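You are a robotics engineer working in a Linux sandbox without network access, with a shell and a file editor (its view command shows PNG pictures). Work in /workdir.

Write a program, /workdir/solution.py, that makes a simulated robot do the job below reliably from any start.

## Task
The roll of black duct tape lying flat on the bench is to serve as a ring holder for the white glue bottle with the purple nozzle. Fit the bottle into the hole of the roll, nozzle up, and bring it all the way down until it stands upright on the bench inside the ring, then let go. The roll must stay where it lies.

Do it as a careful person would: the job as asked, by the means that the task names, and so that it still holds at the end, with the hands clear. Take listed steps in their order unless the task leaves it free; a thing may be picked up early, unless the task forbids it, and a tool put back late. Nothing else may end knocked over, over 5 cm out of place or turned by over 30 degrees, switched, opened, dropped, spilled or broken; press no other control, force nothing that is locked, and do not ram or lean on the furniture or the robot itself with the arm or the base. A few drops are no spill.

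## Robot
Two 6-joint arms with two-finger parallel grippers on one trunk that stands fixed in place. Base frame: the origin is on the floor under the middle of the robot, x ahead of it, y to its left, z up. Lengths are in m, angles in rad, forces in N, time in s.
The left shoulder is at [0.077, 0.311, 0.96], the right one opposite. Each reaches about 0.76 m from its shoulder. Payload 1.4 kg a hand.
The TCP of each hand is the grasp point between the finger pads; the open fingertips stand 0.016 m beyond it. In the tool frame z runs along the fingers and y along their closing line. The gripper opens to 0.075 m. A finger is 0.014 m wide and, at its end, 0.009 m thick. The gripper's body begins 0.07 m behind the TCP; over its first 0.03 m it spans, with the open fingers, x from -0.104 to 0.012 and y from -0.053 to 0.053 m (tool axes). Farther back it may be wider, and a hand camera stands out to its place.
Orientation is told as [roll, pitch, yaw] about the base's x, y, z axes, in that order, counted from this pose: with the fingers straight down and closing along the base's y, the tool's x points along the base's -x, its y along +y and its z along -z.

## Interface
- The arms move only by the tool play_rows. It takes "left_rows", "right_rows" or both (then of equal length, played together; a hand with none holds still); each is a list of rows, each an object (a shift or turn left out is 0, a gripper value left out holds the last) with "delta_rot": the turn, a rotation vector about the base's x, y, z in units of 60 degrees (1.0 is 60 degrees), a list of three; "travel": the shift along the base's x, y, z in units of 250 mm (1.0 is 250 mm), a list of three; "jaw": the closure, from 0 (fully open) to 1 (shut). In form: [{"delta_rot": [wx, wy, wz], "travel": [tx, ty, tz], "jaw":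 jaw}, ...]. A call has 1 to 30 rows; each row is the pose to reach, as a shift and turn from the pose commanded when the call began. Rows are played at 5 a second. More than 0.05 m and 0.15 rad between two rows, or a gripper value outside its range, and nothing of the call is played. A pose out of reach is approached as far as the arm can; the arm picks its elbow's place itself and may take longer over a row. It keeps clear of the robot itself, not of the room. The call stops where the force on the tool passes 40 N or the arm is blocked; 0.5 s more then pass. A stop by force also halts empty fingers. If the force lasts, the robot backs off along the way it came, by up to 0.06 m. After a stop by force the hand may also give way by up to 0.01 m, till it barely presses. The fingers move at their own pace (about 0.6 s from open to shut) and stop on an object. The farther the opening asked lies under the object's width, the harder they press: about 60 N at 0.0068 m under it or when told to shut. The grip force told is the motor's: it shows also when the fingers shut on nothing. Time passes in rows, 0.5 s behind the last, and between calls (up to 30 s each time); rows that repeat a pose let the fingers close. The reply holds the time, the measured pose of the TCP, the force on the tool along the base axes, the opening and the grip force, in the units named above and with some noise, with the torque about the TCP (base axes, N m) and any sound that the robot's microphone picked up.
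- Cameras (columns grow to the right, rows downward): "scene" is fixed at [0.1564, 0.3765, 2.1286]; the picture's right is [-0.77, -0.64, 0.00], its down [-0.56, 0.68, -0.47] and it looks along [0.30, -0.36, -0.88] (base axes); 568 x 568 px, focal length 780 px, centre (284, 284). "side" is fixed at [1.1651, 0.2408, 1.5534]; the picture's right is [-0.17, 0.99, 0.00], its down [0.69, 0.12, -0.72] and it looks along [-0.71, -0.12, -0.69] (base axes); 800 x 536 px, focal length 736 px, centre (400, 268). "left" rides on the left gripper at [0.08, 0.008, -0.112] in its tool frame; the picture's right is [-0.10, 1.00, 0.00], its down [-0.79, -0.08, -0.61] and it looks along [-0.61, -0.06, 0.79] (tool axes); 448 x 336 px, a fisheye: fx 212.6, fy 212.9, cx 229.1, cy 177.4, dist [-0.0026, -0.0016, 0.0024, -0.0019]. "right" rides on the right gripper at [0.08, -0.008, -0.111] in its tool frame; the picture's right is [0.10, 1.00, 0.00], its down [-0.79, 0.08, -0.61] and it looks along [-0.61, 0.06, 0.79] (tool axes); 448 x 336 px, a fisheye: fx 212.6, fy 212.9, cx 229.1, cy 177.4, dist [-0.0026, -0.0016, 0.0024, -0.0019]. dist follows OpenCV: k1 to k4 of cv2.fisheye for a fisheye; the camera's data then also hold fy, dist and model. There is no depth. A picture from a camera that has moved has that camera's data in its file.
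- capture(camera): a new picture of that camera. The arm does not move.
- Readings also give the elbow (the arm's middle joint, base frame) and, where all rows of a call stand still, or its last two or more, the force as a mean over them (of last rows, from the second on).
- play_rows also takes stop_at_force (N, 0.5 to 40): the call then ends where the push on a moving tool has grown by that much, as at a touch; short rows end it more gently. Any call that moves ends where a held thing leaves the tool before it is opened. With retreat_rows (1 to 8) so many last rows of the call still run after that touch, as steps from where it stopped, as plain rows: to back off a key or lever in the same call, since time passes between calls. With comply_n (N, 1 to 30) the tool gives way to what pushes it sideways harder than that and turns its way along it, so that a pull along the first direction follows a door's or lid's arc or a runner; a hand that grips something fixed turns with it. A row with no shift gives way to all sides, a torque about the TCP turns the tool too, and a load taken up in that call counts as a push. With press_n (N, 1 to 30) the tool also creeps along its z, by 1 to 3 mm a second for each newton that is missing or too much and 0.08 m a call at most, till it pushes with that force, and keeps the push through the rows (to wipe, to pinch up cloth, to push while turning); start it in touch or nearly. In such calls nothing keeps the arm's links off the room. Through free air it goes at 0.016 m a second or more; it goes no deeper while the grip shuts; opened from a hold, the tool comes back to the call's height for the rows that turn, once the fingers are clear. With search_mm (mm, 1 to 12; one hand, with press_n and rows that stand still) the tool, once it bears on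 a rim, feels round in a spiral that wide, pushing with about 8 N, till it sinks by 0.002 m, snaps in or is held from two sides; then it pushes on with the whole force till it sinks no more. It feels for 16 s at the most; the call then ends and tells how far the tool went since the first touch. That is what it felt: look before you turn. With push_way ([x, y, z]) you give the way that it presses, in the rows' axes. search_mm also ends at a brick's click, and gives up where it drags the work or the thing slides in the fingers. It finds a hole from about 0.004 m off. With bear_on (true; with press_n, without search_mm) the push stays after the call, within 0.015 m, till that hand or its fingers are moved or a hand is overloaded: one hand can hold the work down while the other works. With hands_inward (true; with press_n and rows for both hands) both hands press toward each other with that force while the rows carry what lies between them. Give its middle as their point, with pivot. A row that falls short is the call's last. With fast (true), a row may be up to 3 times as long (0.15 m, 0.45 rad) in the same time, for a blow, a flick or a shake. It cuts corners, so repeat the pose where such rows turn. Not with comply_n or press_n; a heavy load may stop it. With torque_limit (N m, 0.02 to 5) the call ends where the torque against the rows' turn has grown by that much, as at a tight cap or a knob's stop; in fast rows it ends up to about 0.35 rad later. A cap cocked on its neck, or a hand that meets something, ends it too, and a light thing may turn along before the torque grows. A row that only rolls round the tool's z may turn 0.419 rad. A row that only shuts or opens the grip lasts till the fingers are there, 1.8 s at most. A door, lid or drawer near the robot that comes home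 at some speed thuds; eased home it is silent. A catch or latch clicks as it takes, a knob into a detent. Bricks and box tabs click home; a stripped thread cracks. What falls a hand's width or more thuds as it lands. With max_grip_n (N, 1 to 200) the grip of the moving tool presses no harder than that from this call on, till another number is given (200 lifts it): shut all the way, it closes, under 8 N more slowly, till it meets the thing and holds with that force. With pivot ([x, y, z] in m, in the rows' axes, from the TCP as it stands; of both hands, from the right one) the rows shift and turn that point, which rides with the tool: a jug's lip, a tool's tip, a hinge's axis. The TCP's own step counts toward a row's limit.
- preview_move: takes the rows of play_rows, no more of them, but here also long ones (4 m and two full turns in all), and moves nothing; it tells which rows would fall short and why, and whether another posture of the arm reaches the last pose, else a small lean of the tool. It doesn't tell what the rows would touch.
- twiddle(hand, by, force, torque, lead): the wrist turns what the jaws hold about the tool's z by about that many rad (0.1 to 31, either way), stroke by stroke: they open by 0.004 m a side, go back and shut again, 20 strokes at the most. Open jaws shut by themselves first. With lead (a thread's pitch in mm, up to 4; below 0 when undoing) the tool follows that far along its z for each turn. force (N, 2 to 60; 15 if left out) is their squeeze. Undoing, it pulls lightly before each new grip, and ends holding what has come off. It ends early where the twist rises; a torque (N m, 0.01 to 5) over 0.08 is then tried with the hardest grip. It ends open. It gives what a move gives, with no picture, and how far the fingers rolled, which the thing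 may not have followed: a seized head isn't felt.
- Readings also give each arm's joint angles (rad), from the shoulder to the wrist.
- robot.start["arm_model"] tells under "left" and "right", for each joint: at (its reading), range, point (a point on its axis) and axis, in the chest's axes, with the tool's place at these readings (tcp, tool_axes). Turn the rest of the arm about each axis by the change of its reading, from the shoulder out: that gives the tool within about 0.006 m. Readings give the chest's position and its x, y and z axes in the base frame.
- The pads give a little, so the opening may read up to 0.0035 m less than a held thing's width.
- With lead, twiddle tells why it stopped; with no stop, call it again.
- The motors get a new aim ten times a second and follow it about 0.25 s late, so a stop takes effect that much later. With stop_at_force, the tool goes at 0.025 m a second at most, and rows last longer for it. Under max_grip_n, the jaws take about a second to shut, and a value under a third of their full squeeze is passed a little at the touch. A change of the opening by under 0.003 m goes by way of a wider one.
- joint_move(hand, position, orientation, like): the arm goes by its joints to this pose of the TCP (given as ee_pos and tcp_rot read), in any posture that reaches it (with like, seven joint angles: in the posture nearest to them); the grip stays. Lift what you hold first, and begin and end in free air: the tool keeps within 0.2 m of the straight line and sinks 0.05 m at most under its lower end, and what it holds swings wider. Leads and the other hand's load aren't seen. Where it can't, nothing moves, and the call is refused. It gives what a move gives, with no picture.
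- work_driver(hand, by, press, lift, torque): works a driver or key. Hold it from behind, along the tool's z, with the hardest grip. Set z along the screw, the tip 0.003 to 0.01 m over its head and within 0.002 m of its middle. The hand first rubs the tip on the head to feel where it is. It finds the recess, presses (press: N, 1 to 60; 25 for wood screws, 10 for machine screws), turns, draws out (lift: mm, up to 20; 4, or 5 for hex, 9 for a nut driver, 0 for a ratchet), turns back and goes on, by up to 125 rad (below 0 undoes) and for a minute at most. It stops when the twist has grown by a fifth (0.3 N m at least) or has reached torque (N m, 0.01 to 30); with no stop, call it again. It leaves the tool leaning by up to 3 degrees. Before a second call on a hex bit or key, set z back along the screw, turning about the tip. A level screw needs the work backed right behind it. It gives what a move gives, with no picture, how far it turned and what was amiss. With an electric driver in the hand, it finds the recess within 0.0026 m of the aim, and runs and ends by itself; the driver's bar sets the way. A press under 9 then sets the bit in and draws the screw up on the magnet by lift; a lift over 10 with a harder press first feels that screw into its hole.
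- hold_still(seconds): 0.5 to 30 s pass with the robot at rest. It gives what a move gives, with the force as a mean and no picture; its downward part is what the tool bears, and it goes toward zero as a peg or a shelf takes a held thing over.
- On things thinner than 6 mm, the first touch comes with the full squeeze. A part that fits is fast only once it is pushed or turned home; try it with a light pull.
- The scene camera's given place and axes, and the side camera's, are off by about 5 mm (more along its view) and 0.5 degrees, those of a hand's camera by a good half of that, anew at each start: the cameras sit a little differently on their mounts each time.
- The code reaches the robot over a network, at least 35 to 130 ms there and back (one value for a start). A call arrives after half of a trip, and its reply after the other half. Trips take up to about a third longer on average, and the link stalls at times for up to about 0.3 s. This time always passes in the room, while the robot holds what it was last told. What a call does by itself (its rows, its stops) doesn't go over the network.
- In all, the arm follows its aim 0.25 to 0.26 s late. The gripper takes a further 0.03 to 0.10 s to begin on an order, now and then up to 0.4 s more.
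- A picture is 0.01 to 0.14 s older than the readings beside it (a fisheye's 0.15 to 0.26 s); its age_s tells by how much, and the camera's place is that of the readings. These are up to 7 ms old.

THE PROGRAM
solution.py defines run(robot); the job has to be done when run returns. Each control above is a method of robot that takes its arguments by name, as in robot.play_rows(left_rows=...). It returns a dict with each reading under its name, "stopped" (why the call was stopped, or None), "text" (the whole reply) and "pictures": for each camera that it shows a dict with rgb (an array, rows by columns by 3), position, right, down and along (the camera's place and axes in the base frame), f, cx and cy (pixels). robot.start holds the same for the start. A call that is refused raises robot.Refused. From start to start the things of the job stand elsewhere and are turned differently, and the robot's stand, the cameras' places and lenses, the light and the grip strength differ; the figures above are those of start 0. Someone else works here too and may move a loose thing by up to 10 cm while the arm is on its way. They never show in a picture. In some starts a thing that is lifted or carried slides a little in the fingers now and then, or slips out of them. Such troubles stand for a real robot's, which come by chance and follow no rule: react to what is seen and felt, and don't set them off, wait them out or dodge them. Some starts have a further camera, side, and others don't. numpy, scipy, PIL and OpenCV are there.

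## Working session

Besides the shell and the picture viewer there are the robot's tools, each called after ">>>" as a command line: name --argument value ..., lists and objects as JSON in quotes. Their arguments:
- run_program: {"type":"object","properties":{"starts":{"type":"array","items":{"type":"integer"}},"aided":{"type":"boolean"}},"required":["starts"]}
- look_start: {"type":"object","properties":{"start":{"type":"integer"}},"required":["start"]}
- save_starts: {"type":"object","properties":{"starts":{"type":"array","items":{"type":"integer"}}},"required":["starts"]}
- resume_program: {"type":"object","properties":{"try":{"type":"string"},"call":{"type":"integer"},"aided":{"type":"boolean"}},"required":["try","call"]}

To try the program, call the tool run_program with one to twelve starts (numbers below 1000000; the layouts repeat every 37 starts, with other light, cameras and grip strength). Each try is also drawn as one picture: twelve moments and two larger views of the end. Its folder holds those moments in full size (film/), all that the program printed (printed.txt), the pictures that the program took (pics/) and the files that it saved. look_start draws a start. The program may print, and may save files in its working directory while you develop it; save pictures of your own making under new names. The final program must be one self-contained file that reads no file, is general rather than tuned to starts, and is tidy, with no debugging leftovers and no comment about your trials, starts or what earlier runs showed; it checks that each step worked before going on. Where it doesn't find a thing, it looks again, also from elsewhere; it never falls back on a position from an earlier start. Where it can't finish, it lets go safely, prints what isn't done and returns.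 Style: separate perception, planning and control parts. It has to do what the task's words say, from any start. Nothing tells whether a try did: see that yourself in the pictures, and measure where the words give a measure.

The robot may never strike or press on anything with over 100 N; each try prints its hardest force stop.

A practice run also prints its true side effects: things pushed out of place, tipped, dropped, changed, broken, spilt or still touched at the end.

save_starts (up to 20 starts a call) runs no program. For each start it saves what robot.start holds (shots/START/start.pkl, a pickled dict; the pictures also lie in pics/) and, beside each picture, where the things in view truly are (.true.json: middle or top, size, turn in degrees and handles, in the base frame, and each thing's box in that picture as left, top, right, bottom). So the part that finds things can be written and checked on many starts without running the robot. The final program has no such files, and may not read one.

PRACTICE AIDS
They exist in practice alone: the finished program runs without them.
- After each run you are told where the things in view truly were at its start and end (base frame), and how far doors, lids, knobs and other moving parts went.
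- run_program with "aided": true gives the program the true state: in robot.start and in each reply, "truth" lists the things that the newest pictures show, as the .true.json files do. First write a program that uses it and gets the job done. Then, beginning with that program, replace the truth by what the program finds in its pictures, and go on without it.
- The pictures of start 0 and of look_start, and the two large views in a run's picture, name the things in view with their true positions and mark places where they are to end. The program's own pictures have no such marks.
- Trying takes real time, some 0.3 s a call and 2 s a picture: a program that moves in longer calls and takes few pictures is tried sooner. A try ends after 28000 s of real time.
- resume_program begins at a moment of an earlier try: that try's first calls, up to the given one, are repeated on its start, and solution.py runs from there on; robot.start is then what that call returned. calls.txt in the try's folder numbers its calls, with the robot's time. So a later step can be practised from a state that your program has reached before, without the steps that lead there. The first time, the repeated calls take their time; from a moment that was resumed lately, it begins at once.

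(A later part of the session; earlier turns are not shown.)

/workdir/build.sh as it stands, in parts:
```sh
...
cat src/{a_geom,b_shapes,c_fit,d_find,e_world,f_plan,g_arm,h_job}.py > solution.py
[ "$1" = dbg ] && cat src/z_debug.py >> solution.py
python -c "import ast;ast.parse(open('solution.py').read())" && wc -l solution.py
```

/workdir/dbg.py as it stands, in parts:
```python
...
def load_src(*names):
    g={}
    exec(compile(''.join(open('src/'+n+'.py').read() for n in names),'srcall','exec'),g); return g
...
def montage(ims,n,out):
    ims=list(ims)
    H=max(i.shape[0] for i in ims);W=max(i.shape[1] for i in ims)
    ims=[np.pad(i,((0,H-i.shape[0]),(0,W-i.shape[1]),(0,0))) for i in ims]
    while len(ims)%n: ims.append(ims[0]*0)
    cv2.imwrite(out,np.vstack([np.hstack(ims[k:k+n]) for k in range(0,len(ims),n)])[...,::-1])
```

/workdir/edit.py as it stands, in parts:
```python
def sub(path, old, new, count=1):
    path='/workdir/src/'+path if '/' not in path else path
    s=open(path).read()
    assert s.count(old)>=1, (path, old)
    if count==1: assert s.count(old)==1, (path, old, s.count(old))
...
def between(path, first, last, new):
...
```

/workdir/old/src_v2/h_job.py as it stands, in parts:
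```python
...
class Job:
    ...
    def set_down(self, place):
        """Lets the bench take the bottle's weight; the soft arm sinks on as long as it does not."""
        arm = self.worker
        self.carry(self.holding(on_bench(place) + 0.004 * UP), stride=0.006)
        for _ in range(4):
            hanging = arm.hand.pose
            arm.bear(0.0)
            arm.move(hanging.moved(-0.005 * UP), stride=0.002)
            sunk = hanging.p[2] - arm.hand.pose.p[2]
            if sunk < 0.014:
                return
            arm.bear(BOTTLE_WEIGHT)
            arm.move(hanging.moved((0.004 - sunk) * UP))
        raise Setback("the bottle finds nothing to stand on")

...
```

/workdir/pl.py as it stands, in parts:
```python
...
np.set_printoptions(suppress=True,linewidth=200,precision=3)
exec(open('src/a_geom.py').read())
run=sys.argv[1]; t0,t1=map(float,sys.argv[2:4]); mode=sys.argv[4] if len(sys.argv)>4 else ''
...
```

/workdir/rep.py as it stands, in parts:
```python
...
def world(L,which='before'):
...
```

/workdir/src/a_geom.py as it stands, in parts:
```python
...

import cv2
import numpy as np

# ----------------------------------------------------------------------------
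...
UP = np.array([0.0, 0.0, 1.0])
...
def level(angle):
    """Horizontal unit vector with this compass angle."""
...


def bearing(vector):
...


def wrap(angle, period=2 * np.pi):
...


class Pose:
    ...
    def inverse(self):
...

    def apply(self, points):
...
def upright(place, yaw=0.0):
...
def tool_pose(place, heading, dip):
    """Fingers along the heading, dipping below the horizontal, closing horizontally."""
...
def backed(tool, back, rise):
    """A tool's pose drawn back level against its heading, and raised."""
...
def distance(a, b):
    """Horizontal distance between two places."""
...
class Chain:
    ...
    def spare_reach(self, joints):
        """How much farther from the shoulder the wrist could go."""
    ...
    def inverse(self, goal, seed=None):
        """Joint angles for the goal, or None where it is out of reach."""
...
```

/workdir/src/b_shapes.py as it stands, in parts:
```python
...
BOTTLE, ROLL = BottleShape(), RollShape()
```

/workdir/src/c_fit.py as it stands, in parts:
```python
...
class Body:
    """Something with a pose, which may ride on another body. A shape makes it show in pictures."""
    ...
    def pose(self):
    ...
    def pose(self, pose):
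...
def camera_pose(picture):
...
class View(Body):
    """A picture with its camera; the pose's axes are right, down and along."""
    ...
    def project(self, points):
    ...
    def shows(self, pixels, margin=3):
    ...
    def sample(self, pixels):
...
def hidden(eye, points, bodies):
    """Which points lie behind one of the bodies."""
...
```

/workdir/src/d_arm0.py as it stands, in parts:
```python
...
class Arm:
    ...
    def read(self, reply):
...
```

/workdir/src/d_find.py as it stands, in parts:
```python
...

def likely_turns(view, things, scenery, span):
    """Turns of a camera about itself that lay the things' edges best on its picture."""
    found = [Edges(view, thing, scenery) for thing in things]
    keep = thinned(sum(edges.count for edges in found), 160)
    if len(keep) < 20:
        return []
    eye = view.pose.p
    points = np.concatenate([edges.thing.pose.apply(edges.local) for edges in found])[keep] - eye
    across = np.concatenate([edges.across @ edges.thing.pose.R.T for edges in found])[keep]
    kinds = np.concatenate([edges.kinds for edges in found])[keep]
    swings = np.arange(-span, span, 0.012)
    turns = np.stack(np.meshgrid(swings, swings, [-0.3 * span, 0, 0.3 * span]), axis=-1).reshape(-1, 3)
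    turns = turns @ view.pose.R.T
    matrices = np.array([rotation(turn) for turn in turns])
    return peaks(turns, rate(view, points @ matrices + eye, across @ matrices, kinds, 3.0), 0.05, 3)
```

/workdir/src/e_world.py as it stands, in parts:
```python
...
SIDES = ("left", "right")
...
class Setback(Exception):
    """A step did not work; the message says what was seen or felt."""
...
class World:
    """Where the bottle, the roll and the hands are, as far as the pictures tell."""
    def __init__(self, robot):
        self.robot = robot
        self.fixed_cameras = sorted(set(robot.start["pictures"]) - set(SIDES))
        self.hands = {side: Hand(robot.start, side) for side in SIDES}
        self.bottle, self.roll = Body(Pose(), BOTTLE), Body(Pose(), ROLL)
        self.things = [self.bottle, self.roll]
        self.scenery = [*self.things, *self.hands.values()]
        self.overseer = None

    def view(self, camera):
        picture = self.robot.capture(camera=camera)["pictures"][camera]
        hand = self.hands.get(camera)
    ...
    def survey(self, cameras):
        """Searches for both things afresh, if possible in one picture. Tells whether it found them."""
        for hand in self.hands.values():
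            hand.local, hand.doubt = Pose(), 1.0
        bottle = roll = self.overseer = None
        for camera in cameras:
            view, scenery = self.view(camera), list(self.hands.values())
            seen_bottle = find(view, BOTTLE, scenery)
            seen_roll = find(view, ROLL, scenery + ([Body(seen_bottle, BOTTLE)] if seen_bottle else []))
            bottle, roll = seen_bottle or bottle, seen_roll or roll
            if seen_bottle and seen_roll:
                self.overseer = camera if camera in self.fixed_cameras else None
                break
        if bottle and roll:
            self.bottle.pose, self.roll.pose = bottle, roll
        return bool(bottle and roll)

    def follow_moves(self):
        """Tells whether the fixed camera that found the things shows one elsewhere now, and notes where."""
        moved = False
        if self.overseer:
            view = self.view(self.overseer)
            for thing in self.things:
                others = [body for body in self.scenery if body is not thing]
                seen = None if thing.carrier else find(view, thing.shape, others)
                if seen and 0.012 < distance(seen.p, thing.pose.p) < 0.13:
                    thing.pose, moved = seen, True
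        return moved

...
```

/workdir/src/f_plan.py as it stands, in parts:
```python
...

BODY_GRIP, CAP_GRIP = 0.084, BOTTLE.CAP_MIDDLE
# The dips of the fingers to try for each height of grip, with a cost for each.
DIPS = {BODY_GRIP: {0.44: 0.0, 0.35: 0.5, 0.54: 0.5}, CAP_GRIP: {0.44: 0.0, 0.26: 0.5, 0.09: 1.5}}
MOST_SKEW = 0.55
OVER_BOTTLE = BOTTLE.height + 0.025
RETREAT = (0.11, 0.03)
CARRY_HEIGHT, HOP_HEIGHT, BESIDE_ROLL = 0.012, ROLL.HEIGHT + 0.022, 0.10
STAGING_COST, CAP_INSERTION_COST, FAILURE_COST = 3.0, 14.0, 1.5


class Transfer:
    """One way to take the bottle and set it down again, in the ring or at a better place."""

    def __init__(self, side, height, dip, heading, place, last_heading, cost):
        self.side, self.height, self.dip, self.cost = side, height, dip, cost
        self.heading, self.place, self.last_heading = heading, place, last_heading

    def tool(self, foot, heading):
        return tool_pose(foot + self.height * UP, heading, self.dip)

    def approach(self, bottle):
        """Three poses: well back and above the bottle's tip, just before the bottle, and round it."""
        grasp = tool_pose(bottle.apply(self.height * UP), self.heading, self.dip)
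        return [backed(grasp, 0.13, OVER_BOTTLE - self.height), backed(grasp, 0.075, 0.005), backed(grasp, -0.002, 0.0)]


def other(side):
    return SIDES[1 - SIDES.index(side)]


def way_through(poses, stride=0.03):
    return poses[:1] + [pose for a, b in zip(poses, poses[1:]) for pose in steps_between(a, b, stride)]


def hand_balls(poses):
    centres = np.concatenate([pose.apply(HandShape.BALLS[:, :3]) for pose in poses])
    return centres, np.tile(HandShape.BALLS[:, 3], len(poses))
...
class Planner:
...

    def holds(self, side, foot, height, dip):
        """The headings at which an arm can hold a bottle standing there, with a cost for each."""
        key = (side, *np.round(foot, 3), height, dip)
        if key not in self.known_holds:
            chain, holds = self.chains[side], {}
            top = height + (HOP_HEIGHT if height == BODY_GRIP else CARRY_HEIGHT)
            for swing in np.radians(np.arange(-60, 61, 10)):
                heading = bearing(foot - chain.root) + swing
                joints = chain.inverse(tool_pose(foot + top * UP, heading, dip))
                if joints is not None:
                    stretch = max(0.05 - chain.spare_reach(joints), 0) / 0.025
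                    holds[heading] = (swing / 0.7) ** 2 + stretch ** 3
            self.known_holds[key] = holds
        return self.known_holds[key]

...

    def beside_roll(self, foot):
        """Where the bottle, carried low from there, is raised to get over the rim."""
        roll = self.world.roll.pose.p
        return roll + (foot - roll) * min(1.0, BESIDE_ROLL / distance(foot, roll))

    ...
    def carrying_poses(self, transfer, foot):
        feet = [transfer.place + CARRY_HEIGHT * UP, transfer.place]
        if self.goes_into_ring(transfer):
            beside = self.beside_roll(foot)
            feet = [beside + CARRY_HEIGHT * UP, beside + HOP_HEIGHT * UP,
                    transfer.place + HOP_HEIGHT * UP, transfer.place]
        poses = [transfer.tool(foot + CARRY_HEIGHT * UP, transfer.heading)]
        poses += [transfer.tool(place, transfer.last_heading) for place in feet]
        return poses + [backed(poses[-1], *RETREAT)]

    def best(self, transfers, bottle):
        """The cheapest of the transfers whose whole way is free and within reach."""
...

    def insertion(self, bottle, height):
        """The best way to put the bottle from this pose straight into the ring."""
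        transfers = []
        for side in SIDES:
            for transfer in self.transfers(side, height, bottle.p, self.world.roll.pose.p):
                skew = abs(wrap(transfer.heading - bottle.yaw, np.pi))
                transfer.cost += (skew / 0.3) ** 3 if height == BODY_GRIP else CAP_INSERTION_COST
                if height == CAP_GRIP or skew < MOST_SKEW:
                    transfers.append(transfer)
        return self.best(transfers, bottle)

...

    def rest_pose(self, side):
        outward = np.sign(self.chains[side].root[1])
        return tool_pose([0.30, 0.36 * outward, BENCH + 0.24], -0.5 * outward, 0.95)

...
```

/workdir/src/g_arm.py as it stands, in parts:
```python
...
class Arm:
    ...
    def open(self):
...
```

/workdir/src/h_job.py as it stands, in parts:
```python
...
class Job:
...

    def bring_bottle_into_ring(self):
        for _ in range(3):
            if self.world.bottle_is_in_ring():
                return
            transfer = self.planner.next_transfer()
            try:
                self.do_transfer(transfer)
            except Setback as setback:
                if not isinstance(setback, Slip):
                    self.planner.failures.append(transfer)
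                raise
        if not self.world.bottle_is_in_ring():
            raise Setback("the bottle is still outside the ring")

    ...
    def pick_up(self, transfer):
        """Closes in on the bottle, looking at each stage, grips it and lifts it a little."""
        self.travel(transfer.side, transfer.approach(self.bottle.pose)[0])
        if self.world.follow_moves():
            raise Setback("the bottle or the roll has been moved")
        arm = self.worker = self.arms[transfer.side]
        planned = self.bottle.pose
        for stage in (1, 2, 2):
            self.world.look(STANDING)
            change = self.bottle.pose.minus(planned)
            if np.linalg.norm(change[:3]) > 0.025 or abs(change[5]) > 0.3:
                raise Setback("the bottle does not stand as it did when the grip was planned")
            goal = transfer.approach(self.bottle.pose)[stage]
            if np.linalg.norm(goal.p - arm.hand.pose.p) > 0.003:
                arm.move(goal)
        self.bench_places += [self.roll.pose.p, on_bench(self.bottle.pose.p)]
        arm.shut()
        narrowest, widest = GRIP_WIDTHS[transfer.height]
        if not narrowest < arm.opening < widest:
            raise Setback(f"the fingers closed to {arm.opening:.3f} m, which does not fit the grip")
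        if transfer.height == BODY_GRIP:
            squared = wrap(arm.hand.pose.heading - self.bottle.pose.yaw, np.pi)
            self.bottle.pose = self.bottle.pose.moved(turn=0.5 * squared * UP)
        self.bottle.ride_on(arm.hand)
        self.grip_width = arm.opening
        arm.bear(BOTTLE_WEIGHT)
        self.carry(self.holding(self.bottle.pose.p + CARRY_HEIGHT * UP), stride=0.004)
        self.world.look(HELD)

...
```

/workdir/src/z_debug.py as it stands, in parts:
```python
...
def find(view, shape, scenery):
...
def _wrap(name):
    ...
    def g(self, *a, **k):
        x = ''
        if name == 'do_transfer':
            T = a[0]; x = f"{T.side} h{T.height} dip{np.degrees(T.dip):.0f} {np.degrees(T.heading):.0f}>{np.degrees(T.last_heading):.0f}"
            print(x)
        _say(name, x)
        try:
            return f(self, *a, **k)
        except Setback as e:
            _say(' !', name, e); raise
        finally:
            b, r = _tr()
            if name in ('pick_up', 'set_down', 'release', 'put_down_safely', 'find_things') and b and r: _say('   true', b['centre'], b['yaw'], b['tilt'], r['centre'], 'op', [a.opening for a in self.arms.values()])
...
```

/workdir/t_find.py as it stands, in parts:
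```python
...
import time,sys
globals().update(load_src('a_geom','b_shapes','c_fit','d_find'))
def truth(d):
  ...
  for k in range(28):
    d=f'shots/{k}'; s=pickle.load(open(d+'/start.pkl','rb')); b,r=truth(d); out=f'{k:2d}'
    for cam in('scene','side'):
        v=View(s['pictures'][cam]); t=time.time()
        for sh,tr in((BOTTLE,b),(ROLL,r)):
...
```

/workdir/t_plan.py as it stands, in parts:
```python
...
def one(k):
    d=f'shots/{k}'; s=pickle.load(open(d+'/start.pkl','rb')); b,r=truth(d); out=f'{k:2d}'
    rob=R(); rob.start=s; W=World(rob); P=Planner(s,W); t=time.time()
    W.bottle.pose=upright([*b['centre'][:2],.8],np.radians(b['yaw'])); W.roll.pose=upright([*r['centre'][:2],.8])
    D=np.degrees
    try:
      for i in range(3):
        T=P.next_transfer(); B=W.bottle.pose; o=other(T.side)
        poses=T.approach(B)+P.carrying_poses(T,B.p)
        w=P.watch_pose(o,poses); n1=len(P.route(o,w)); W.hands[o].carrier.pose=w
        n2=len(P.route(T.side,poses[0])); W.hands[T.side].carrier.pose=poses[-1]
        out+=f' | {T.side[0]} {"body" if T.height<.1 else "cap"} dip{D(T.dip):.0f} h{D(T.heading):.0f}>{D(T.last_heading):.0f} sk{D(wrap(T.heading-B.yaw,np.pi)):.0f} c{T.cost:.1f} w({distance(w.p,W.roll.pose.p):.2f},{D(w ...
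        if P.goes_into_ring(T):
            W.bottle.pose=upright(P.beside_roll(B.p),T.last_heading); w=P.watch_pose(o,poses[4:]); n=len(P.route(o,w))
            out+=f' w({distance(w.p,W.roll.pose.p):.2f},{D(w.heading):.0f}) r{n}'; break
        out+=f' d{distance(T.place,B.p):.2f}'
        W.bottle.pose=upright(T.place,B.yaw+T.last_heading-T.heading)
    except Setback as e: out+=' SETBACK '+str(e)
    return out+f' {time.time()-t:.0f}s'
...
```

View /workdir/v/rect.png

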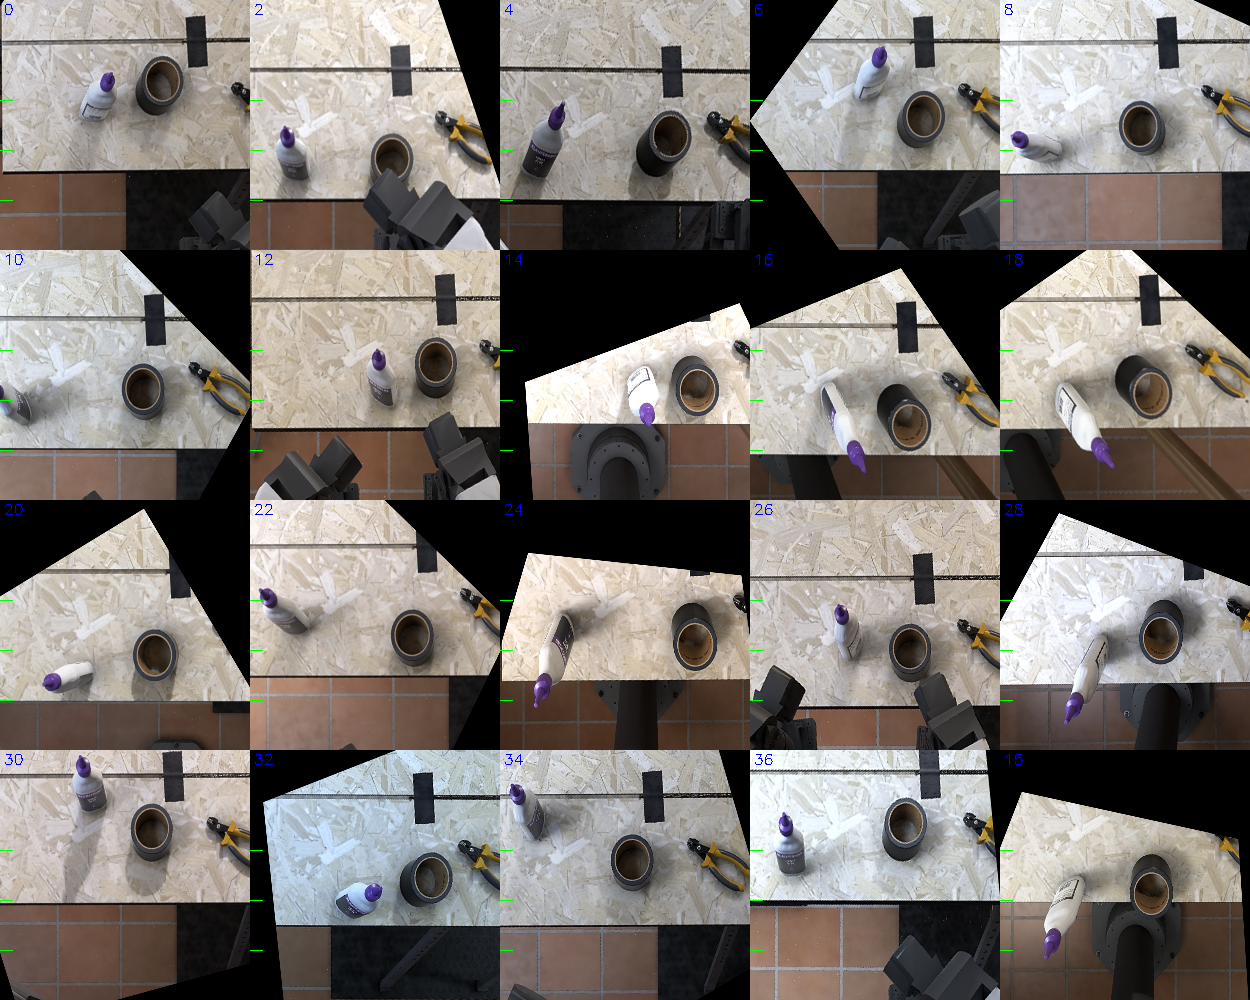

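```bash
cd /workdir && cat > t_bare.py <<'E'
from t_find import *
import sys
globals().update(load_src('a_geom','b_shapes','c_fit','d_find','e_world','f_plan'))
def bare_places(view, roll, scenery):
    """Places near the roll where the picture shows nothing but the bench's colour, with room for the bottle."""
    places = roll + np.mgrid[-0.14:0.141:0.02, -0.14:0.141:0.02, 0:1].reshape(3, -1).T
    disc = np.array([radius * level(angle) for radius in (0.02, 0.045) for angle in np.arange(0, 6.28, 0.52)])
    points = (places[:, None] + disc).reshape(-1, 3)
    pixels = view.project(points)
    seen = view.shows(pixels) & ~hidden(view.pose.p, points, scenery)
    colours = view.sample(pixels)
    grey, _, brown = (colours - np.median(colours[seen], axis=0)).T
    bare = seen & (grey > -G * np.median(colours[seen, 0])) & (brown < B)
    return places[bare.reshape(len(places), -1).all(axis=1)]
class R: pass
ims=[]
for G,B in ((0.3,0.12),(0.4,0.12),(0.4,0.2),(0.35,0.15),(0.5,0.12)):
  for cam in ('scene','side'):
    out=[];cnt=[]
    for k in range(37):
        d=f'shots/{k}'; s=pickle.load(open(d+'/start.pkl','rb')); b,r=truth(d)
        bx=[t for t in json.load(open(d+'/pics/000_scene.true.json'))['things'] if 'bench' in t['name']][0]['centre'][0]-0.517
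        if cam not in s['pictures']: continue
        rob=R(); rob.start=s; W=World(rob)
        W.bottle.pose=upright([*b['centre'][:2],.8],np.radians(b['yaw'])); W.roll.pose=upright([*r['centre'][:2],.8])
        p=s['pictures'][cam]; v=View(p,camera_pose(p))
        P=bare_places(v,W.roll.pose.p,W.scenery)
        out.append(int(1000*(P[:,0].min()-bx)) if len(P) else None); cnt.append(len(P))
        if (G,B,cam)==(0.4,0.12,'scene') and (k%2==0 or k==15):
            xs=np.arange(0.90,0.40,-0.002); ys=np.arange(0.30,-0.30,-0.0024)
            Q=np.stack(np.broadcast_arrays(xs[:,None],ys[None,:],0.8),-1)
            im=cv2.remap(v.rgb,v.project(Q).astype(np.float32),None,cv2.INTER_LINEAR)
            for q in P: cv2.circle(im,(int((0.3-q[1])/0.0024),int((0.9-q[0])/0.002)),2,(0,160,0),-1)
            cv2.putText(im,str(k),(3,14),0,0.5,(0,0,255),1); ims.append(im)
    print(G,B,cam,out,'\n    ',cnt)
montage(ims,5,'v/rect.png')
E
python t_bare.py
```

```text
0.3 0.12 scene [56, 77, 57, 59, 54, None, 71, 40, 61, 53, 64, 57, 45, 62, 48, 48, 154, 52, 57, 50, 53, 73, 45, 65, 43, 59, 35, 55, 37, 36, 51, 71, 45, 50, 55, 61, 45] 
     [34, 30, 34, 18, 30, 0, 7, 19, 39, 39, 35, 21, 17, 28, 2, 20, 24, 35, 31, 24, 30, 25, 38, 5, 22, 8, 13, 41, 20, 6, 18, 14, 29, 33, 31, 38, 44]
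0.3 0.12 side [56, 37, 37, 59, 54, 45, 51, 40, 61, 53, 64, 57, 45, 62, 208, 48, 54, 52, 57, 50, 53, 53, 45, None, 63, 39, 55, 55, 57, 136, 51, 51, 65, 50, 55, 41, 45] 
     [20, 13, 26, 25, 32, 36, 2, 22, 36, 26, 32, 29, 4, 32, 6, 31, 22, 25, 23, 18, 48, 18, 19, 0, 26, 3, 3, 53, 20, 18, 13, 22, 25, 7, 27, 48, 33]
0.4 0.12 scene [56, 57, 57, 59, 54, 45, 71, 40, 61, 53, 64, 57, 45, 62, 48, 48, 154, 52, 57, 50, 53, 73, 45, 65, 43, 59, 35, 55, 37, 36, 51, 71, 45, 50, 55, 61, 45] 
     [43, 36, 34, 24, 34, 1, 7, 22, 40, 44, 38, 22, 22, 31, 3, 20, 24, 42, 32, 25, 39, 44, 43, 6, 22, 9, 17, 42, 22, 7, 25, 16, 30, 39, 44, 44, 57]
0.4 0.12 side [56, 37, 37, 59, 54, 45, 51, 40, 61, 53, 64, 57, 45, 42, 208, 48, 54, 52, 57, 50, 53, 53, 45, None, 63, 39, 55, 55, 57, 136, 51, 51, 65, 50, 55, 41, 45] 
     [21, 18, 27, 29, 35, 37, 2, 23, 39, 28, 32, 33, 5, 37, 6, 32, 26, 30, 29, 19, 50, 24, 23, 0, 26, 3, 4, 57, 21, 18, 16, 29, 26, 9, 33, 48, 44]
0.4 0.2 scene [56, 57, 57, 59, 54, 45, 71, 40, 61, 53, 64, 57, 45, 62, 48, 48, 154, 52, 57, 50, 53, 73, 45, 65, 43, 59, 35, 55, 37, 36, 51, 71, 45, 50, 55, 61, 45] 
     [43, 36, 34, 24, 34, 1, 7, 22, 40, 44, 38, 22, 22, 31, 3, 20, 24, 42, 32, 25, 39, 44, 43, 6, 22, 9, 17, 42, 22, 7, 25, 16, 30, 39, 44, 44, 57]
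0.4 0.2 side [56, 37, 37, 59, 54, 45, 51, 40, 61, 53, 64, 57, 45, 42, 208, 48, 54, 52, 57, 50, 53, 53, 45, None, 63, 39, 55, 55, 57, 136, 51, 51, 65, 50, 55, 41, 45] 
     [21, 18, 27, 29, 35, 37, 3, 23, 39, 28, 32, 33, 5, 37, 6, 32, 26, 30, 29, 19, 50, 24, 23, 0, 26, 3, 4, 57, 21, 18, 16, 29, 26, 9, 33, 48, 44]
0.35 0.15 scene [56, 57, 57, 59, 54, None, 71, 40, 61, 53, 64, 57, 45, 62, 48, 48, 154, 52, 57, 50, 53, 73, 45, 65, 43, 59, 35, 55, 37, 36, 51, 71, 45, 50, 55, 61, 45] 
     [38, 32, 34, 24, 31, 0, 7, 19, 39, 43, 35, 21, 19, 30, 2, 20, 24, 39, 31, 24, 31, 35, 41, 5, 22, 8, 14, 41, 20, 6, 21, 14, 30, 36, 39, 40, 48]
0.35 0.15 side [56, 37, 37, 59, 54, 45, 51, 40, 61, 53, 64, 57, 45, 42, 208, 48, 54, 52, 57, 50, 53, 53, 45, None, 63, 39, 55, 55, 57, 136, 51, 51, 65, 50, 55, 41, 45] 
     [21, 15, 26, 26, 34, 37, 2, 23, 38, 27, 32, 30, 5, 35, 6, 32, 26, 27, 27, 19, 50, 19, 23, 0, 26, 3, 3, 55, 21, 18, 16, 25, 26, 8, 29, 48, 40]
0.5 0.12 scene [56, 57, 57, 59, 54, 45, 71, 40, 61, 53, 64, 57, 45, 62, 48, 48, 154, 52, 57, 50, 53, 73, 45, 65, 43, 59, 35, 55, 37, 36, 51, 71, 45, 50, 55, 61, 45] 
     [48, 40, 34, 33, 39, 1, 7, 25, 40, 54, 43, 23, 25, 33, 4, 20, 24, 47, 34, 25, 45, 49, 46, 6, 22, 16, 20, 43, 28, 8, 27, 25, 32, 43, 54, 45, 66]
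0.5 0.12 side [56, -3, 37, 59, 54, 45, 51, 40, 61, 53, 64, 57, 45, 42, 208, 48, -25, 32, 57, 50, 53, 53, 45, 105, 63, 39, 55, 55, 57, 136, 51, 51, 65, 50, 55, 41, 45] 
     [21, 24, 27, 30, 38, 37, 2, 23, 40, 29, 34, 34, 7, 38, 7, 33, 28, 37, 32, 20, 51, 38, 24, 1, 26, 4, 4, 59, 21, 18, 17, 32, 27, 9, 36, 48, 45]
```

View /workdir/v/rect.png

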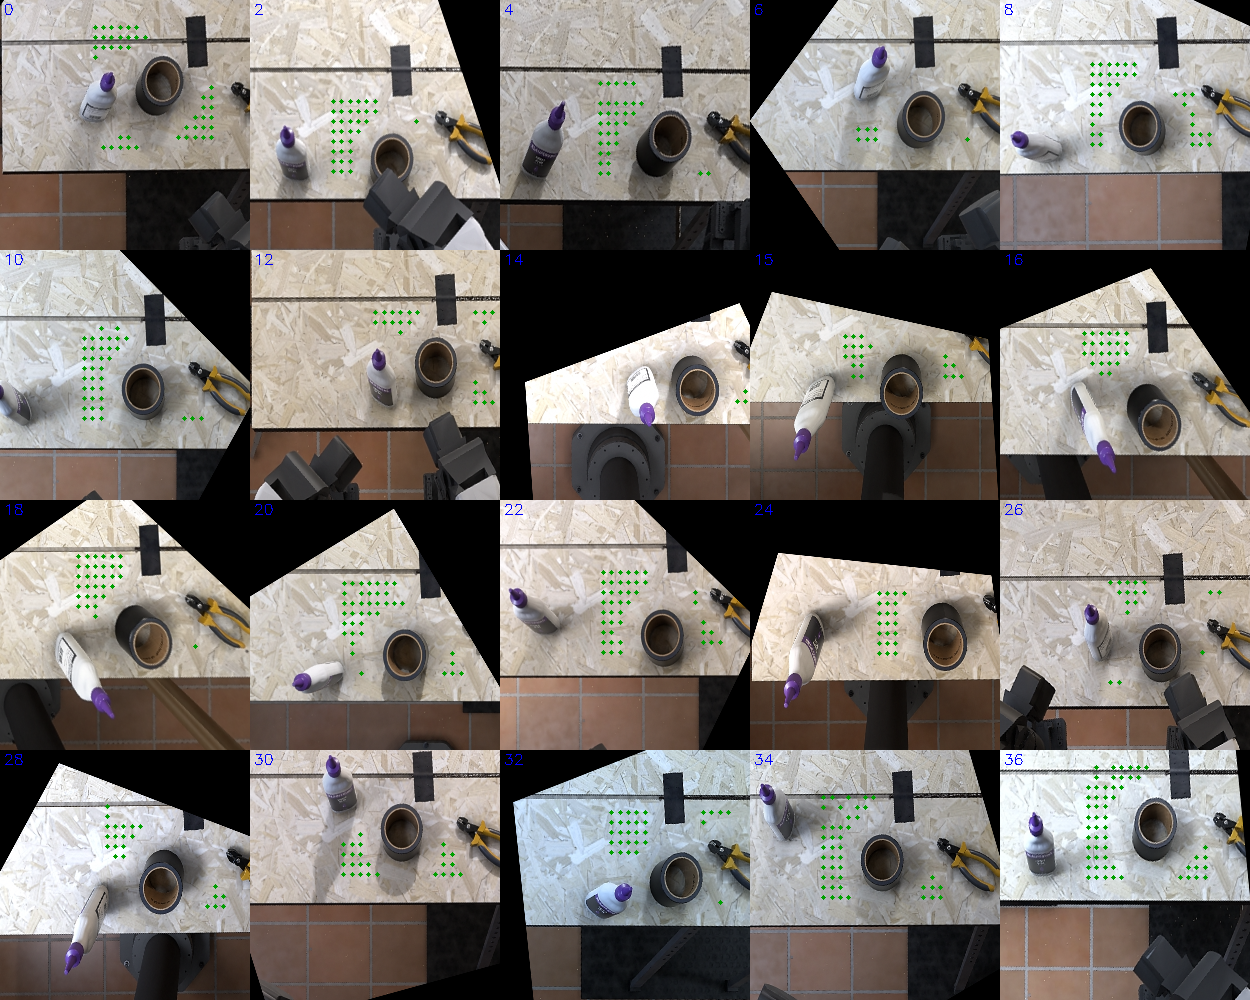

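```bash
cd /workdir && python - <<'E'
from edit import *
sub('a_geom.py','import cv2\nimport numpy as np\n','from collections import namedtuple\n\nimport cv2\nimport numpy as np\n')
sub('d_find.py','''def likely_turns(view''','''def bare_places(view, middle, scenery):
    """Places round this one where the picture shows the light bench, with room for the bottle all about."""
    places = middle + np.mgrid[-0.14:0.141:0.02, -0.14:0.141:0.02, 0:1].reshape(3, -1).T
    disc = [radius * level(angle) for radius in (0.025, 0.052) for angle in np.radians(np.arange(0, 360, 30))]
    points = (places[:, None] + disc).reshape(-1, 3)
    pixels = view.project(points)
    seen = view.shows(pixels) & ~hidden(view.pose.p, points, scenery)
    grey = view.sample(pixels)[:, 0]
    bare = seen & (grey > 0.62 * np.median(grey[seen]))
    return list(places[bare.reshape(len(places), -1).all(axis=1)])


def likely_turns(view''')
sub('e_world.py','''        self.overseer = None

    def view''','''        self.overseer = None
        self.bare_bench = []

    def view''')
between('e_world.py','        bottle = roll = self.overseer = None','    def follow_moves','''        bottle = roll = self.overseer = None
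        self.bare_bench = []
        for camera in cameras:
            view, scenery = self.view(camera), list(self.hands.values())
            seen_bottle = find(view, BOTTLE, scenery)
            scenery += [Body(seen_bottle, BOTTLE)] if seen_bottle else []
            seen_roll = find(view, ROLL, scenery)
            bottle, roll = seen_bottle or bottle, seen_roll or roll
            if seen_bottle and seen_roll:
                if camera in self.fixed_cameras:
                    self.overseer = camera
                    self.bare_bench = bare_places(view, roll.p, [*scenery, Body(roll, ROLL)])
                break
        if bottle and roll:
            self.bottle.pose, self.roll.pose = bottle, roll
        return bool(bottle and roll)

''')
between('f_plan.py','BODY_GRIP, CAP_GRIP = 0.084','def other(side)','''BODY_GRIP, CAP_GRIP = 0.084, BOTTLE.CAP_MIDDLE
MOST_SKEW = 0.55
OVER_BOTTLE = BOTTLE.height + 0.025
RETREAT = (0.11, 0.03)
CARRY_HEIGHT, HOP_HEIGHT, BESIDE_ROLL = 0.012, ROLL.HEIGHT + 0.022, 0.10
EASY_REACH = 0.66
STAGING_COST, CAP_INSERTION_COST, FAILURE_COST = 3.0, 20.0, 1.5


class Grip(namedtuple("Grip", "height dip short cost")):
    """How high the fingers take the bottle, how they dip, and how far the TCP stays short of its axis."""

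    def tool(self, foot, heading):
        return backed(tool_pose(foot + self.height * UP, heading, self.dip), self.short, 0.0)


BODY_GRIPS = [Grip(BODY_GRIP, 0.44, 0.0, 0.0), Grip(BODY_GRIP, 0.35, 0.0, 0.5), Grip(BODY_GRIP, 0.54, 0.0, 0.5)]
CAP_GRIPS = [Grip(CAP_GRIP, 0.44, 0.0, 0.0), Grip(CAP_GRIP, 0.26, 0.0, 0.5), Grip(CAP_GRIP, 0.09, 0.0, 1.5)]
FINGERTIP_GRIP = Grip(CAP_GRIP, 0.0, 0.012, 6.0)


class Transfer:
    """One way to take the bottle and set it down again, in the ring or at a better place."""

    def __init__(self, side, grip, heading, place, last_heading, cost):
        self.side, self.grip, self.cost = side, grip, cost
        self.heading, self.place, self.last_heading = heading, place, last_heading

    def approach(self, bottle):
        """Three poses: well back and above the bottle's tip, just before the bottle, and round it."""
        height = self.grip.height
        grasp = self.grip.tool(bottle.apply(height * UP) - height * UP, self.heading)
        return [backed(grasp, 0.13, OVER_BOTTLE - height), backed(grasp, 0.075, 0.005), backed(grasp, -0.002, 0.0)]


''')
between('f_plan.py','    def holds(self','    def beside_roll','''    def holds(self, side, foot, grip):
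        """The headings at which an arm can hold a bottle standing there, with a cost for each."""
        key = (side, *np.round(foot, 3), grip)
        if key not in self.known_holds:
            chain, holds = self.chains[side], {}
            lifted = foot + (HOP_HEIGHT if grip in BODY_GRIPS else CARRY_HEIGHT) * UP
            for swing in np.radians(np.arange(-60, 61, 10)):
                heading = bearing(foot - chain.root) + swing
                joints = chain.inverse(grip.tool(lifted, heading))
                if joints is not None:
                    stretch = max(0.05 - chain.spare_reach(joints), 0) / 0.025
                    holds[heading] = (swing / 0.7) ** 2 + stretch ** 4
            self.known_holds[key] = holds
        return self.known_holds[key]

    def transfers(self, grips, foot, place):
        for side, grip in product(SIDES, grips):
            failures = sum((failed.side, failed.grip.height) == (side, grip.height) for failed in self.failures)
            for heading, first_cost in self.holds(side, foot, grip).items():
                for last_heading, last_cost in self.holds(side, place, grip).items():
                    cost = grip.cost + first_cost + last_cost + 0.5 * (last_heading - heading) ** 2
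                    yield Transfer(side, grip, heading, place, last_heading, cost + FAILURE_COST * failures)

''')
sub('a_geom.py','from collections import namedtuple\n','from collections import namedtuple\nfrom itertools import product\n')
sub('f_plan.py','''        poses = [transfer.tool(foot + CARRY_HEIGHT * UP, transfer.heading)]
        poses += [transfer.tool(place,''','''        poses = [transfer.grip.tool(foot + CARRY_HEIGHT * UP, transfer.heading)]
        poses += [transfer.grip.tool(place,''')
between('f_plan.py','    def insertion(self','    def rest_pose','''    def insertion(self, bottle, grips):
        """The best way to put the bottle from this pose straight into the ring."""
        transfers = []
        for transfer in self.transfers(grips, bottle.p, self.world.roll.pose.p):
            skew = abs(wrap(transfer.heading - bottle.yaw, np.pi))
            by_cap = transfer.grip in CAP_GRIPS
            transfer.cost += CAP_INSERTION_COST if by_cap else (skew / 0.3) ** 3
            if by_cap or skew < MOST_SKEW:
                transfers.append(transfer)
        return self.best(transfers, bottle)

    def stations(self, foot):
        """Where the bottle may be set down: on its line to the roll, and on bare bench nearer to the arms."""
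        roll, beside = self.world.roll.pose.p, self.beside_roll(foot)
        berth = min(BESIDE_ROLL, distance(foot, roll)) - 0.005
        bare = [place for place in self.world.bare_bench if distance(np.linspace(foot, place, 20), roll).min() > berth]

        def effort(place):
            reach = max(EASY_REACH, *(distance(place, chain.root) for chain in self.chains.values()))
            return reach + 0.1 * (distance(foot, place) + distance(place, roll))

        return [*np.linspace(foot, beside, 1 + int(distance(foot, beside) / 0.05)), *sorted(bare, key=effort)[:1]]

    def staging(self, bottle):
        """The best way to turn the bottle by its cap, or bring it nearer, for a grip on its body.

        Where one turn does not get it far enough round, the cost of a second one is added.
        """
        transfers = []
        for place, chain in product(self.stations(bottle.p), self.chains.values()):
            yaw = bearing(place - chain.root)
            sequel = self.insertion(upright(place, yaw), BODY_GRIPS)
            for transfer in self.transfers([*CAP_GRIPS, FINGERTIP_GRIP], bottle.p, place) if sequel else ():
                skew = abs(wrap(bottle.yaw + transfer.last_heading - transfer.heading - yaw, np.pi))
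                transfer.cost += STAGING_COST + sequel.cost + 5 * distance(place, bottle.p)
                transfer.cost += (skew / 0.2) ** 2 if skew < 0.5 * MOST_SKEW else 2 * STAGING_COST + 4 * skew
                transfers.append(transfer)
        return self.best(transfers, bottle)

    def next_transfer(self):
        bottle = self.world.bottle.pose
        direct = self.insertion(bottle, BODY_GRIPS)
        if direct and direct.cost < STAGING_COST:
            return direct
        options = [option for option in (direct, self.staging(bottle), self.insertion(bottle, CAP_GRIPS)) if option]
        if not options:
            raise Setback("no arm can take the bottle to the roll")
        return min(options, key=lambda option: option.cost)

''')
sub('h_job.py','GRIP_WIDTHS[transfer.height]','GRIP_WIDTHS[transfer.grip.height]')
sub('h_job.py','if transfer.height == BODY_GRIP:','if transfer.grip in BODY_GRIPS:')
sub('h_job.py','''    def bring_bottle_into_ring(self):
        for _ in range(3):''','''    def bring_bottle_into_ring(self):
        for _ in range(4):''')
sub('z_debug.py','''h{T.height} dip{np.degrees(T.dip):.0f} {np.degrees(T.heading):.0f}>{np.degrees(T.last_heading):.0f}"''','''h{T.grip.height} dip{np.degrees(T.grip.dip):.0f} {np.degrees(T.heading):.0f}>{np.degrees(T.last_heading):.0f} to {np.round(T.place[:2], 2)} c{T.cost:.1f}"''')
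s=open('t_plan.py').read()
s=s.replace('T.height','T.grip.height').replace('T.dip','T.grip.dip').replace('range(3):','range(4):')
s=s.replace("    D=np.degrees","    p=s['pictures']['scene']; W.bare_bench=bare_places(View(p,camera_pose(p)),W.roll.pose.p,W.scenery)\n    D=np.degrees")
s=s.replace("out+=f' d{distance(T.place,B.p):.2f}'","out+=f' d{distance(T.place,B.p):.2f} {np.round(T.place[:2],2)}'")
open('t_plan.py','w').write(s)
E
python t_plan.py
```

```text
 0 | l cap dip25 h0>-49 sk-83 c5.2 w(0.18,30) r11 d0.10 [ 0.63 -0.01] | r body dip20 h27>20 sk-7 c0.6 w(0.26,-60) r11 w(0.26,-60) r1 5s
 1 | r cap dip15 h17>40 sk10 c5.5 w(0.26,-50) r11 d0.17 [0.63 0.03] | r body dip25 h30>19 sk0 c0.0 w(0.30,-50) r11 w(0.30,-40) r1 3s
 2 | r body dip20 h64>38 sk-18 c2.4 w(0.26,-30) r12 w(0.26,-40) r1 1s
 3 | l cap dip25 h10>-54 sk-89 c5.3 w(0.18,30) r11 d0.06 [0.65 0.04] | r body dip25 h30>21 sk-5 c0.1 w(0.34,-30) r11 w(0.34,-20) r1 4s
 4 | l cap dip25 h-0>-27 sk-70 c3.7 w(0.18,50) r11 d0.06 [0.57 0.15] | r body dip25 h41>22 sk-2 c0.1 w(0.38,-50) r11 w(0.26,-50) r1 7s
 5 | l body dip25 h-24>-40 sk-7 c0.6 w(0.18,40) r11 w(0.18,40) r1 1s
 6 | l cap dip15 h-33>2 sk37 c6.5 w(0.18,60) r11 d0.09 [ 0.62 -0.  ] | l body dip20 h-28>-35 sk7 c1.4 w(0.18,40) r11 w(0.18,40) r1 4s
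 7 | l body dip25 h14>-24 sk-10 c1.0 w(0.18,50) r11 w(0.18,50) r1 1s
 8 | l body dip25 h-64>-32 sk16 c2.5 w(0.18,40) r11 w(0.18,40) r1 1s
 9 | l cap dip25 h-48>-8 sk-24 c6.5 w(0.18,60) r11 d0.22 [ 0.64 -0.01] | r body dip25 h17>17 sk0 c0.1 w(0.38,-30) r11 w(0.34,-30) r1 6s
10 | l body dip25 h14>-22 sk-10 c0.7 w(0.18,50) r11 w(0.18,50) r1 1s
11 | l body dip25 h9>-19 sk-3 c0.4 w(0.18,50) r11 w(0.18,50) r1 1s
12 | r body dip25 h57>25 sk-3 c0.8 w(0.30,-40) r11 w(0.34,-20) r1 1s
13 | l cap dip15 h-12>-42 sk-70 c5.0 w(0.18,30) r11 d0.25 [ 0.56 -0.01] | r body dip25 h30>13 sk2 c0.0 w(0.30,-70) r11 w(0.26,-60) r1 6s
14 | r cap dip25 h15>35 sk70 c5.7 w(0.30,-60) r11 d0.00 [ 0.64 -0.02] | r body dip20 h-15>5 sk20 c3.3 w(0.42,-60) r11 w(0.34,-40) r1 2s
15 | l body dip20 h-57>-32 sk8 c1.7 w(0.18,40) r11 w(0.18,40) r1 1s
16 | l body dip25 h2>-23 sk-10 c0.6 w(0.18,50) r11 w(0.18,50) r1 1s
17 | l cap dip25 h6>-44 sk-81 c4.7 w(0.18,40) r11 d0.13 [0.62 0.05] | r body dip25 h32>23 sk-5 c0.0 w(0.30,-40) r11 w(0.34,-30) r1 5s
18 | l body dip25 h-6>-29 sk1 c0.2 w(0.18,50) r11 w(0.18,50) r1 1s
19 | l body dip25 h-52>-36 sk4 c0.6 w(0.18,40) r11 w(0.18,40) r1 1s
20 | l body dip25 h-50>-35 sk13 c1.0 w(0.18,40) r11 w(0.18,40) r1 1s
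21 | l cap dip25 h-26>-15 sk-50 c3.8 w(0.18,60) r11 d0.10 [0.62 0.04] | r body dip25 h31>21 sk-4 c0.0 w(0.38,-20) r11 w(0.30,-40) r1 4s
22 | l cap dip25 h10>-46 sk-79 c4.9 w(0.18,30) r11 d0.16 [0.62 0.03] | r body dip25 h31>21 sk-3 c0.0 w(0.30,-50) r11 w(0.30,-40) r1 5s
23 | l body dip20 h-24>-34 sk5 c4.0 w(0.18,40) r11 w(0.18,40) r1 3s
24 | l cap dip25 h-24>-17 sk-46 c4.0 w(0.18,50) r11 d0.15 [0.65 0.  ] | r body dip25 h27>14 sk-2 c0.0 w(0.30,-60) r11 w(0.34,-40) r1 7s
25 | r body dip20 h3>21 sk18 c2.9 w(0.42,-50) r11 w(0.30,-40) r1 1s
26 | l body dip25 h-24>-36 sk1 c0.0 w(0.18,40) r11 w(0.18,40) r1 1s
27 | r body dip25 h29>24 sk5 c0.1 w(0.34,-50) r11 w(0.30,-30) r1 1s
28 | r body dip20 h3>19 sk7 c1.2 w(0.42,-50) r11 w(0.34,-30) r1 1s
29 | r body dip25 h29>14 sk1 c0.0 w(0.30,-60) r11 w(0.30,-40) r1 1s
30 | l cap dip0 h-17>-86 sk58 c23.2 w(0.18,20) r11 d0.16 [0.65 0.01] | r body dip20 h28>19 sk-8 c2.4 w(0.26,-60) r11 w(0.26,-60) r1 5s
31 | l cap dip5 h-30>-18 sk16 c8.0 w(0.18,50) r11 d0.11 [ 0.64 -0.  ] | r body dip20 h-13>8 sk20 c3.6 w(0.34,-70) r11 w(0.38,-20) r1 6s
32 | r body dip25 h55>28 sk-1 c0.4 w(0.30,-40) r12 w(0.30,-30) r1 1s
33 | l cap dip15 h-28>-7 sk-36 c4.5 w(0.18,60) r11 d0.13 [0.62 0.01] | r body dip25 h29>21 sk1 c0.0 w(0.26,-70) r11 w(0.26,-70) r1 4s
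34 | l body dip20 h-7>-28 sk8 c0.7 w(0.18,50) r11 w(0.18,50) r1 1s
35 | l body dip25 h35>-29 sk-11 c2.7 w(0.18,40) r11 w(0.18,40) r1 1s
36 | l cap dip25 h12>-44 sk-80 c7.6 w(0.18,40) r11 d0.18 [0.67 0.03] | r body dip20 h28>20 sk-8 c2.3 w(0.26,-60) r11 w(0.26,-60) r1 5s
```

```bash
cd /workdir && cat > t_bare.py <<'E'
from t_find import *
import sys
globals().update(load_src('a_geom','b_shapes','c_fit','d_find','e_world','f_plan'))
class R: pass
ims=[]
for cam in ('scene','side'):
    out=[];cnt=[]
    for k in sorted(int(x.split('/')[1]) for x in glob.glob('shots/*')):
        d=f'shots/{k}'; s=pickle.load(open(d+'/start.pkl','rb')); b,r=truth(d)
        bx=[t for t in json.load(open(d+'/pics/000_scene.true.json'))['things'] if 'bench' in t['name']][0]['centre'][0]-0.517
        if cam not in s['pictures']: continue
        rob=R(); rob.start=s; W=World(rob)
        W.bottle.pose=upright([*b['centre'][:2],.8],np.radians(b['yaw'])); W.roll.pose=upright([*r['centre'][:2],.8])
        p=s['pictures'][cam]; v=View(p,camera_pose(p))
        P=np.array(bare_places(v,W.roll.pose.p,W.scenery))
        out.append(int(1000*(P[:,0].min()-bx)) if len(P) else None); cnt.append(len(P))
        if (out[-1] is not None and out[-1]<35) or (cam=='scene' and str(k) in sys.argv[1:]):
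            xs=np.arange(0.90,0.40,-0.002); ys=np.arange(0.30,-0.30,-0.0024)
            Q=np.stack(np.broadcast_arrays(xs[:,None],ys[None,:],0.8),-1)
            im=cv2.remap(v.rgb,v.project(Q).astype(np.float32),None,cv2.INTER_LINEAR)
            for q in P: cv2.circle(im,(int((0.3-q[1])/0.0024),int((0.9-q[0])/0.002)),2,(0,160,0),-1)
            cv2.putText(im,f'{k} {cam}',(3,14),0,0.5,(0,0,255),1); ims.append(im)
    print(cam,out,'\n    ',cnt)
if ims: montage(ims,5,'v/rect.png')
E
python t_bare.py 13 30 36
```

```text
scene [75, -62, 57, 59, 54, None, 71, 40, -58, 73, -35, 57, 65, -37, None, 68, 154, 32, 137, 70, 53, 73, -74, 65, 43, 59, 15, -5, 57, 76, 51, 71, 145, -9, -4, 61, 65] 
     [23, 39, 26, 24, 23, 0, 7, 17, 55, 24, 40, 16, 8, 28, 0, 9, 20, 32, 25, 18, 22, 36, 41, 5, 22, 10, 4, 33, 16, 2, 18, 16, 24, 27, 44, 32, 37]
side [56, 17, 57, 59, 54, 65, 51, 40, 61, 53, 64, 57, 45, 62, 228, 68, 54, 52, 57, 50, 73, 53, 65, None, 43, 59, 55, 55, 57, 136, 51, 31, 105, 70, 55, 61, 65] 
     [15, 11, 19, 22, 28, 30, 5, 17, 30, 28, 26, 26, 2, 31, 4, 21, 20, 21, 23, 16, 38, 25, 13, 0, 26, 2, 3, 49, 14, 11, 9, 14, 19, 1, 30, 37, 21]
```

View /workdir/v/rect.png

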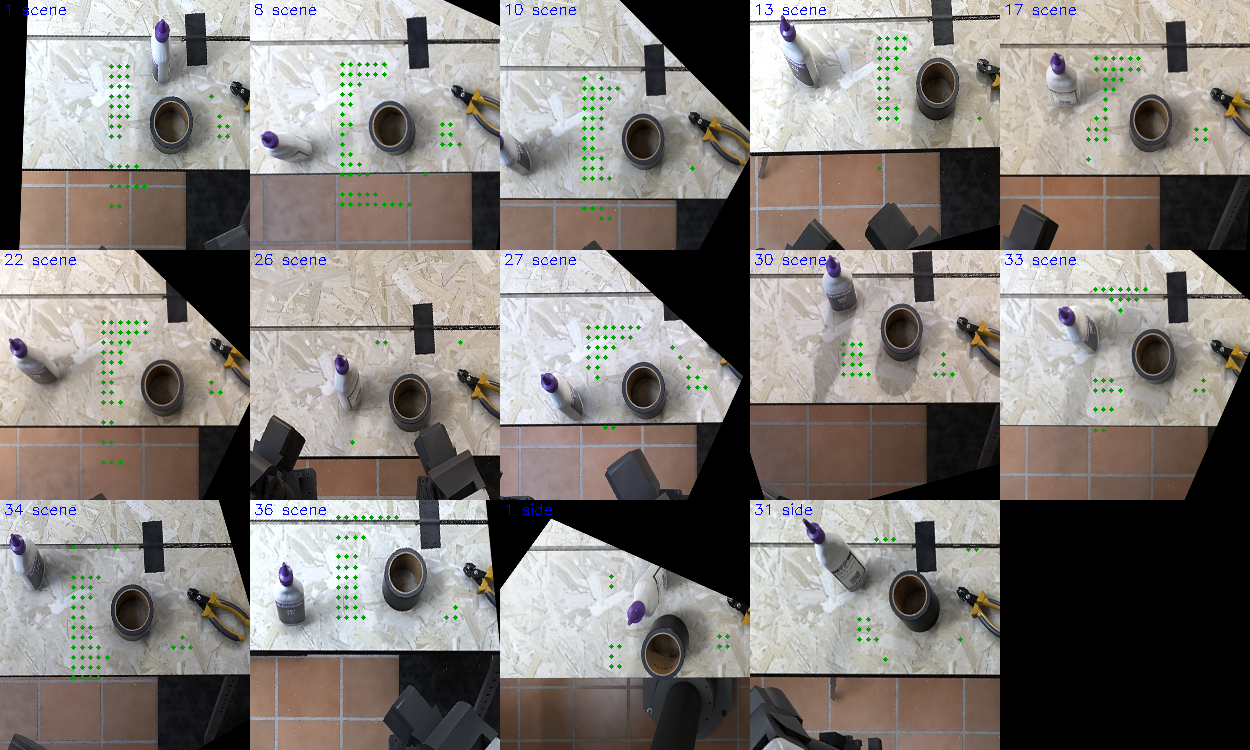

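>>> save_starts --starts '[1000,1001,1002,1003,1004,1005,1006,1007,1008,1009,1010,1011,1012,1013,1014,1015,1016,1017,1018,1019]'

```text
shots/1000: start.pkl, pics/000_scene.true.json, pics/000_right.true.json, pics/000_left.true.json, pics/000_side.true.json
shots/1001: start.pkl, pics/000_scene.true.json, pics/000_right.true.json, pics/000_left.true.json, pics/000_side.true.json
shots/1002: start.pkl, pics/000_scene.true.json, pics/000_right.true.json, pics/000_left.true.json, pics/000_side.true.json
shots/1003: start.pkl, pics/000_scene.true.json, pics/000_right.true.json, pics/000_left.true.json, pics/000_side.true.json
shots/1004: start.pkl, pics/000_scene.true.json, pics/000_right.true.json, pics/000_left.true.json, pics/000_side.true.json
shots/1005: start.pkl, pics/000_scene.true.json, pics/000_right.true.json, pics/000_left.true.json, pics/000_side.true.json
shots/1006: start.pkl, pics/000_scene.true.json, pics/000_right.true.json, pics/000_left.true.json, pics/000_side.true.json
shots/1007: start.pkl, pics/000_scene.true.json, pics/000_right.true.json, pics/000_left.true.json, pics/000_side.true.json
shots/1008: start.pkl, pics/000_scene.true.json, pics/000_right.true.json, pics/000_left.true.json, pics/000_side.true.json
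shots/1009: start.pkl, pics/000_scene.true.json, pics/000_right.true.json, pics/000_left.true.json, pics/000_side.true.json
shots/1010: start.pkl, pics/000_scene.true.json, pics/000_right.true.json, pics/000_left.true.json, pics/000_side.true.json
shots/1011: start.pkl, pics/000_scene.true.json, pics/000_right.true.json, pics/000_left.true.json, pics/000_side.true.json
shots/1012: start.pkl, pics/000_scene.true.json, pics/000_right.true.json, pics/000_left.true.json, pics/000_side.true.json
shots/1013: start.pkl, pics/000_scene.true.json, pics/000_right.true.json, pics/000_left.true.json, pics/000_side.true.json
shots/1014: start.pkl, pics/000_scene.true.json, pics/000_right.true.json, pics/000_left.true.json, pics/000_side.true.json
shots/1015: start.pkl, pics/000_scene.true.json, pics/000_right.true.json, pics/000_left.true.json, pics/000_side.true.json
shots/1016: start.pkl, pics/000_scene.true.json, pics/000_right.true.json, pics/000_left.true.json, pics/000_side.true.json
shots/1017: start.pkl, pics/000_scene.true.json, pics/000_right.true.json, pics/000_left.true.json, pics/000_side.true.json
shots/1018: start.pkl, pics/000_scene.true.json, pics/000_right.true.json, pics/000_left.true.json, pics/000_side.true.json
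shots/1019: start.pkl, pics/000_scene.true.json, pics/000_right.true.json, pics/000_left.true.json, pics/000_side.true.json
```

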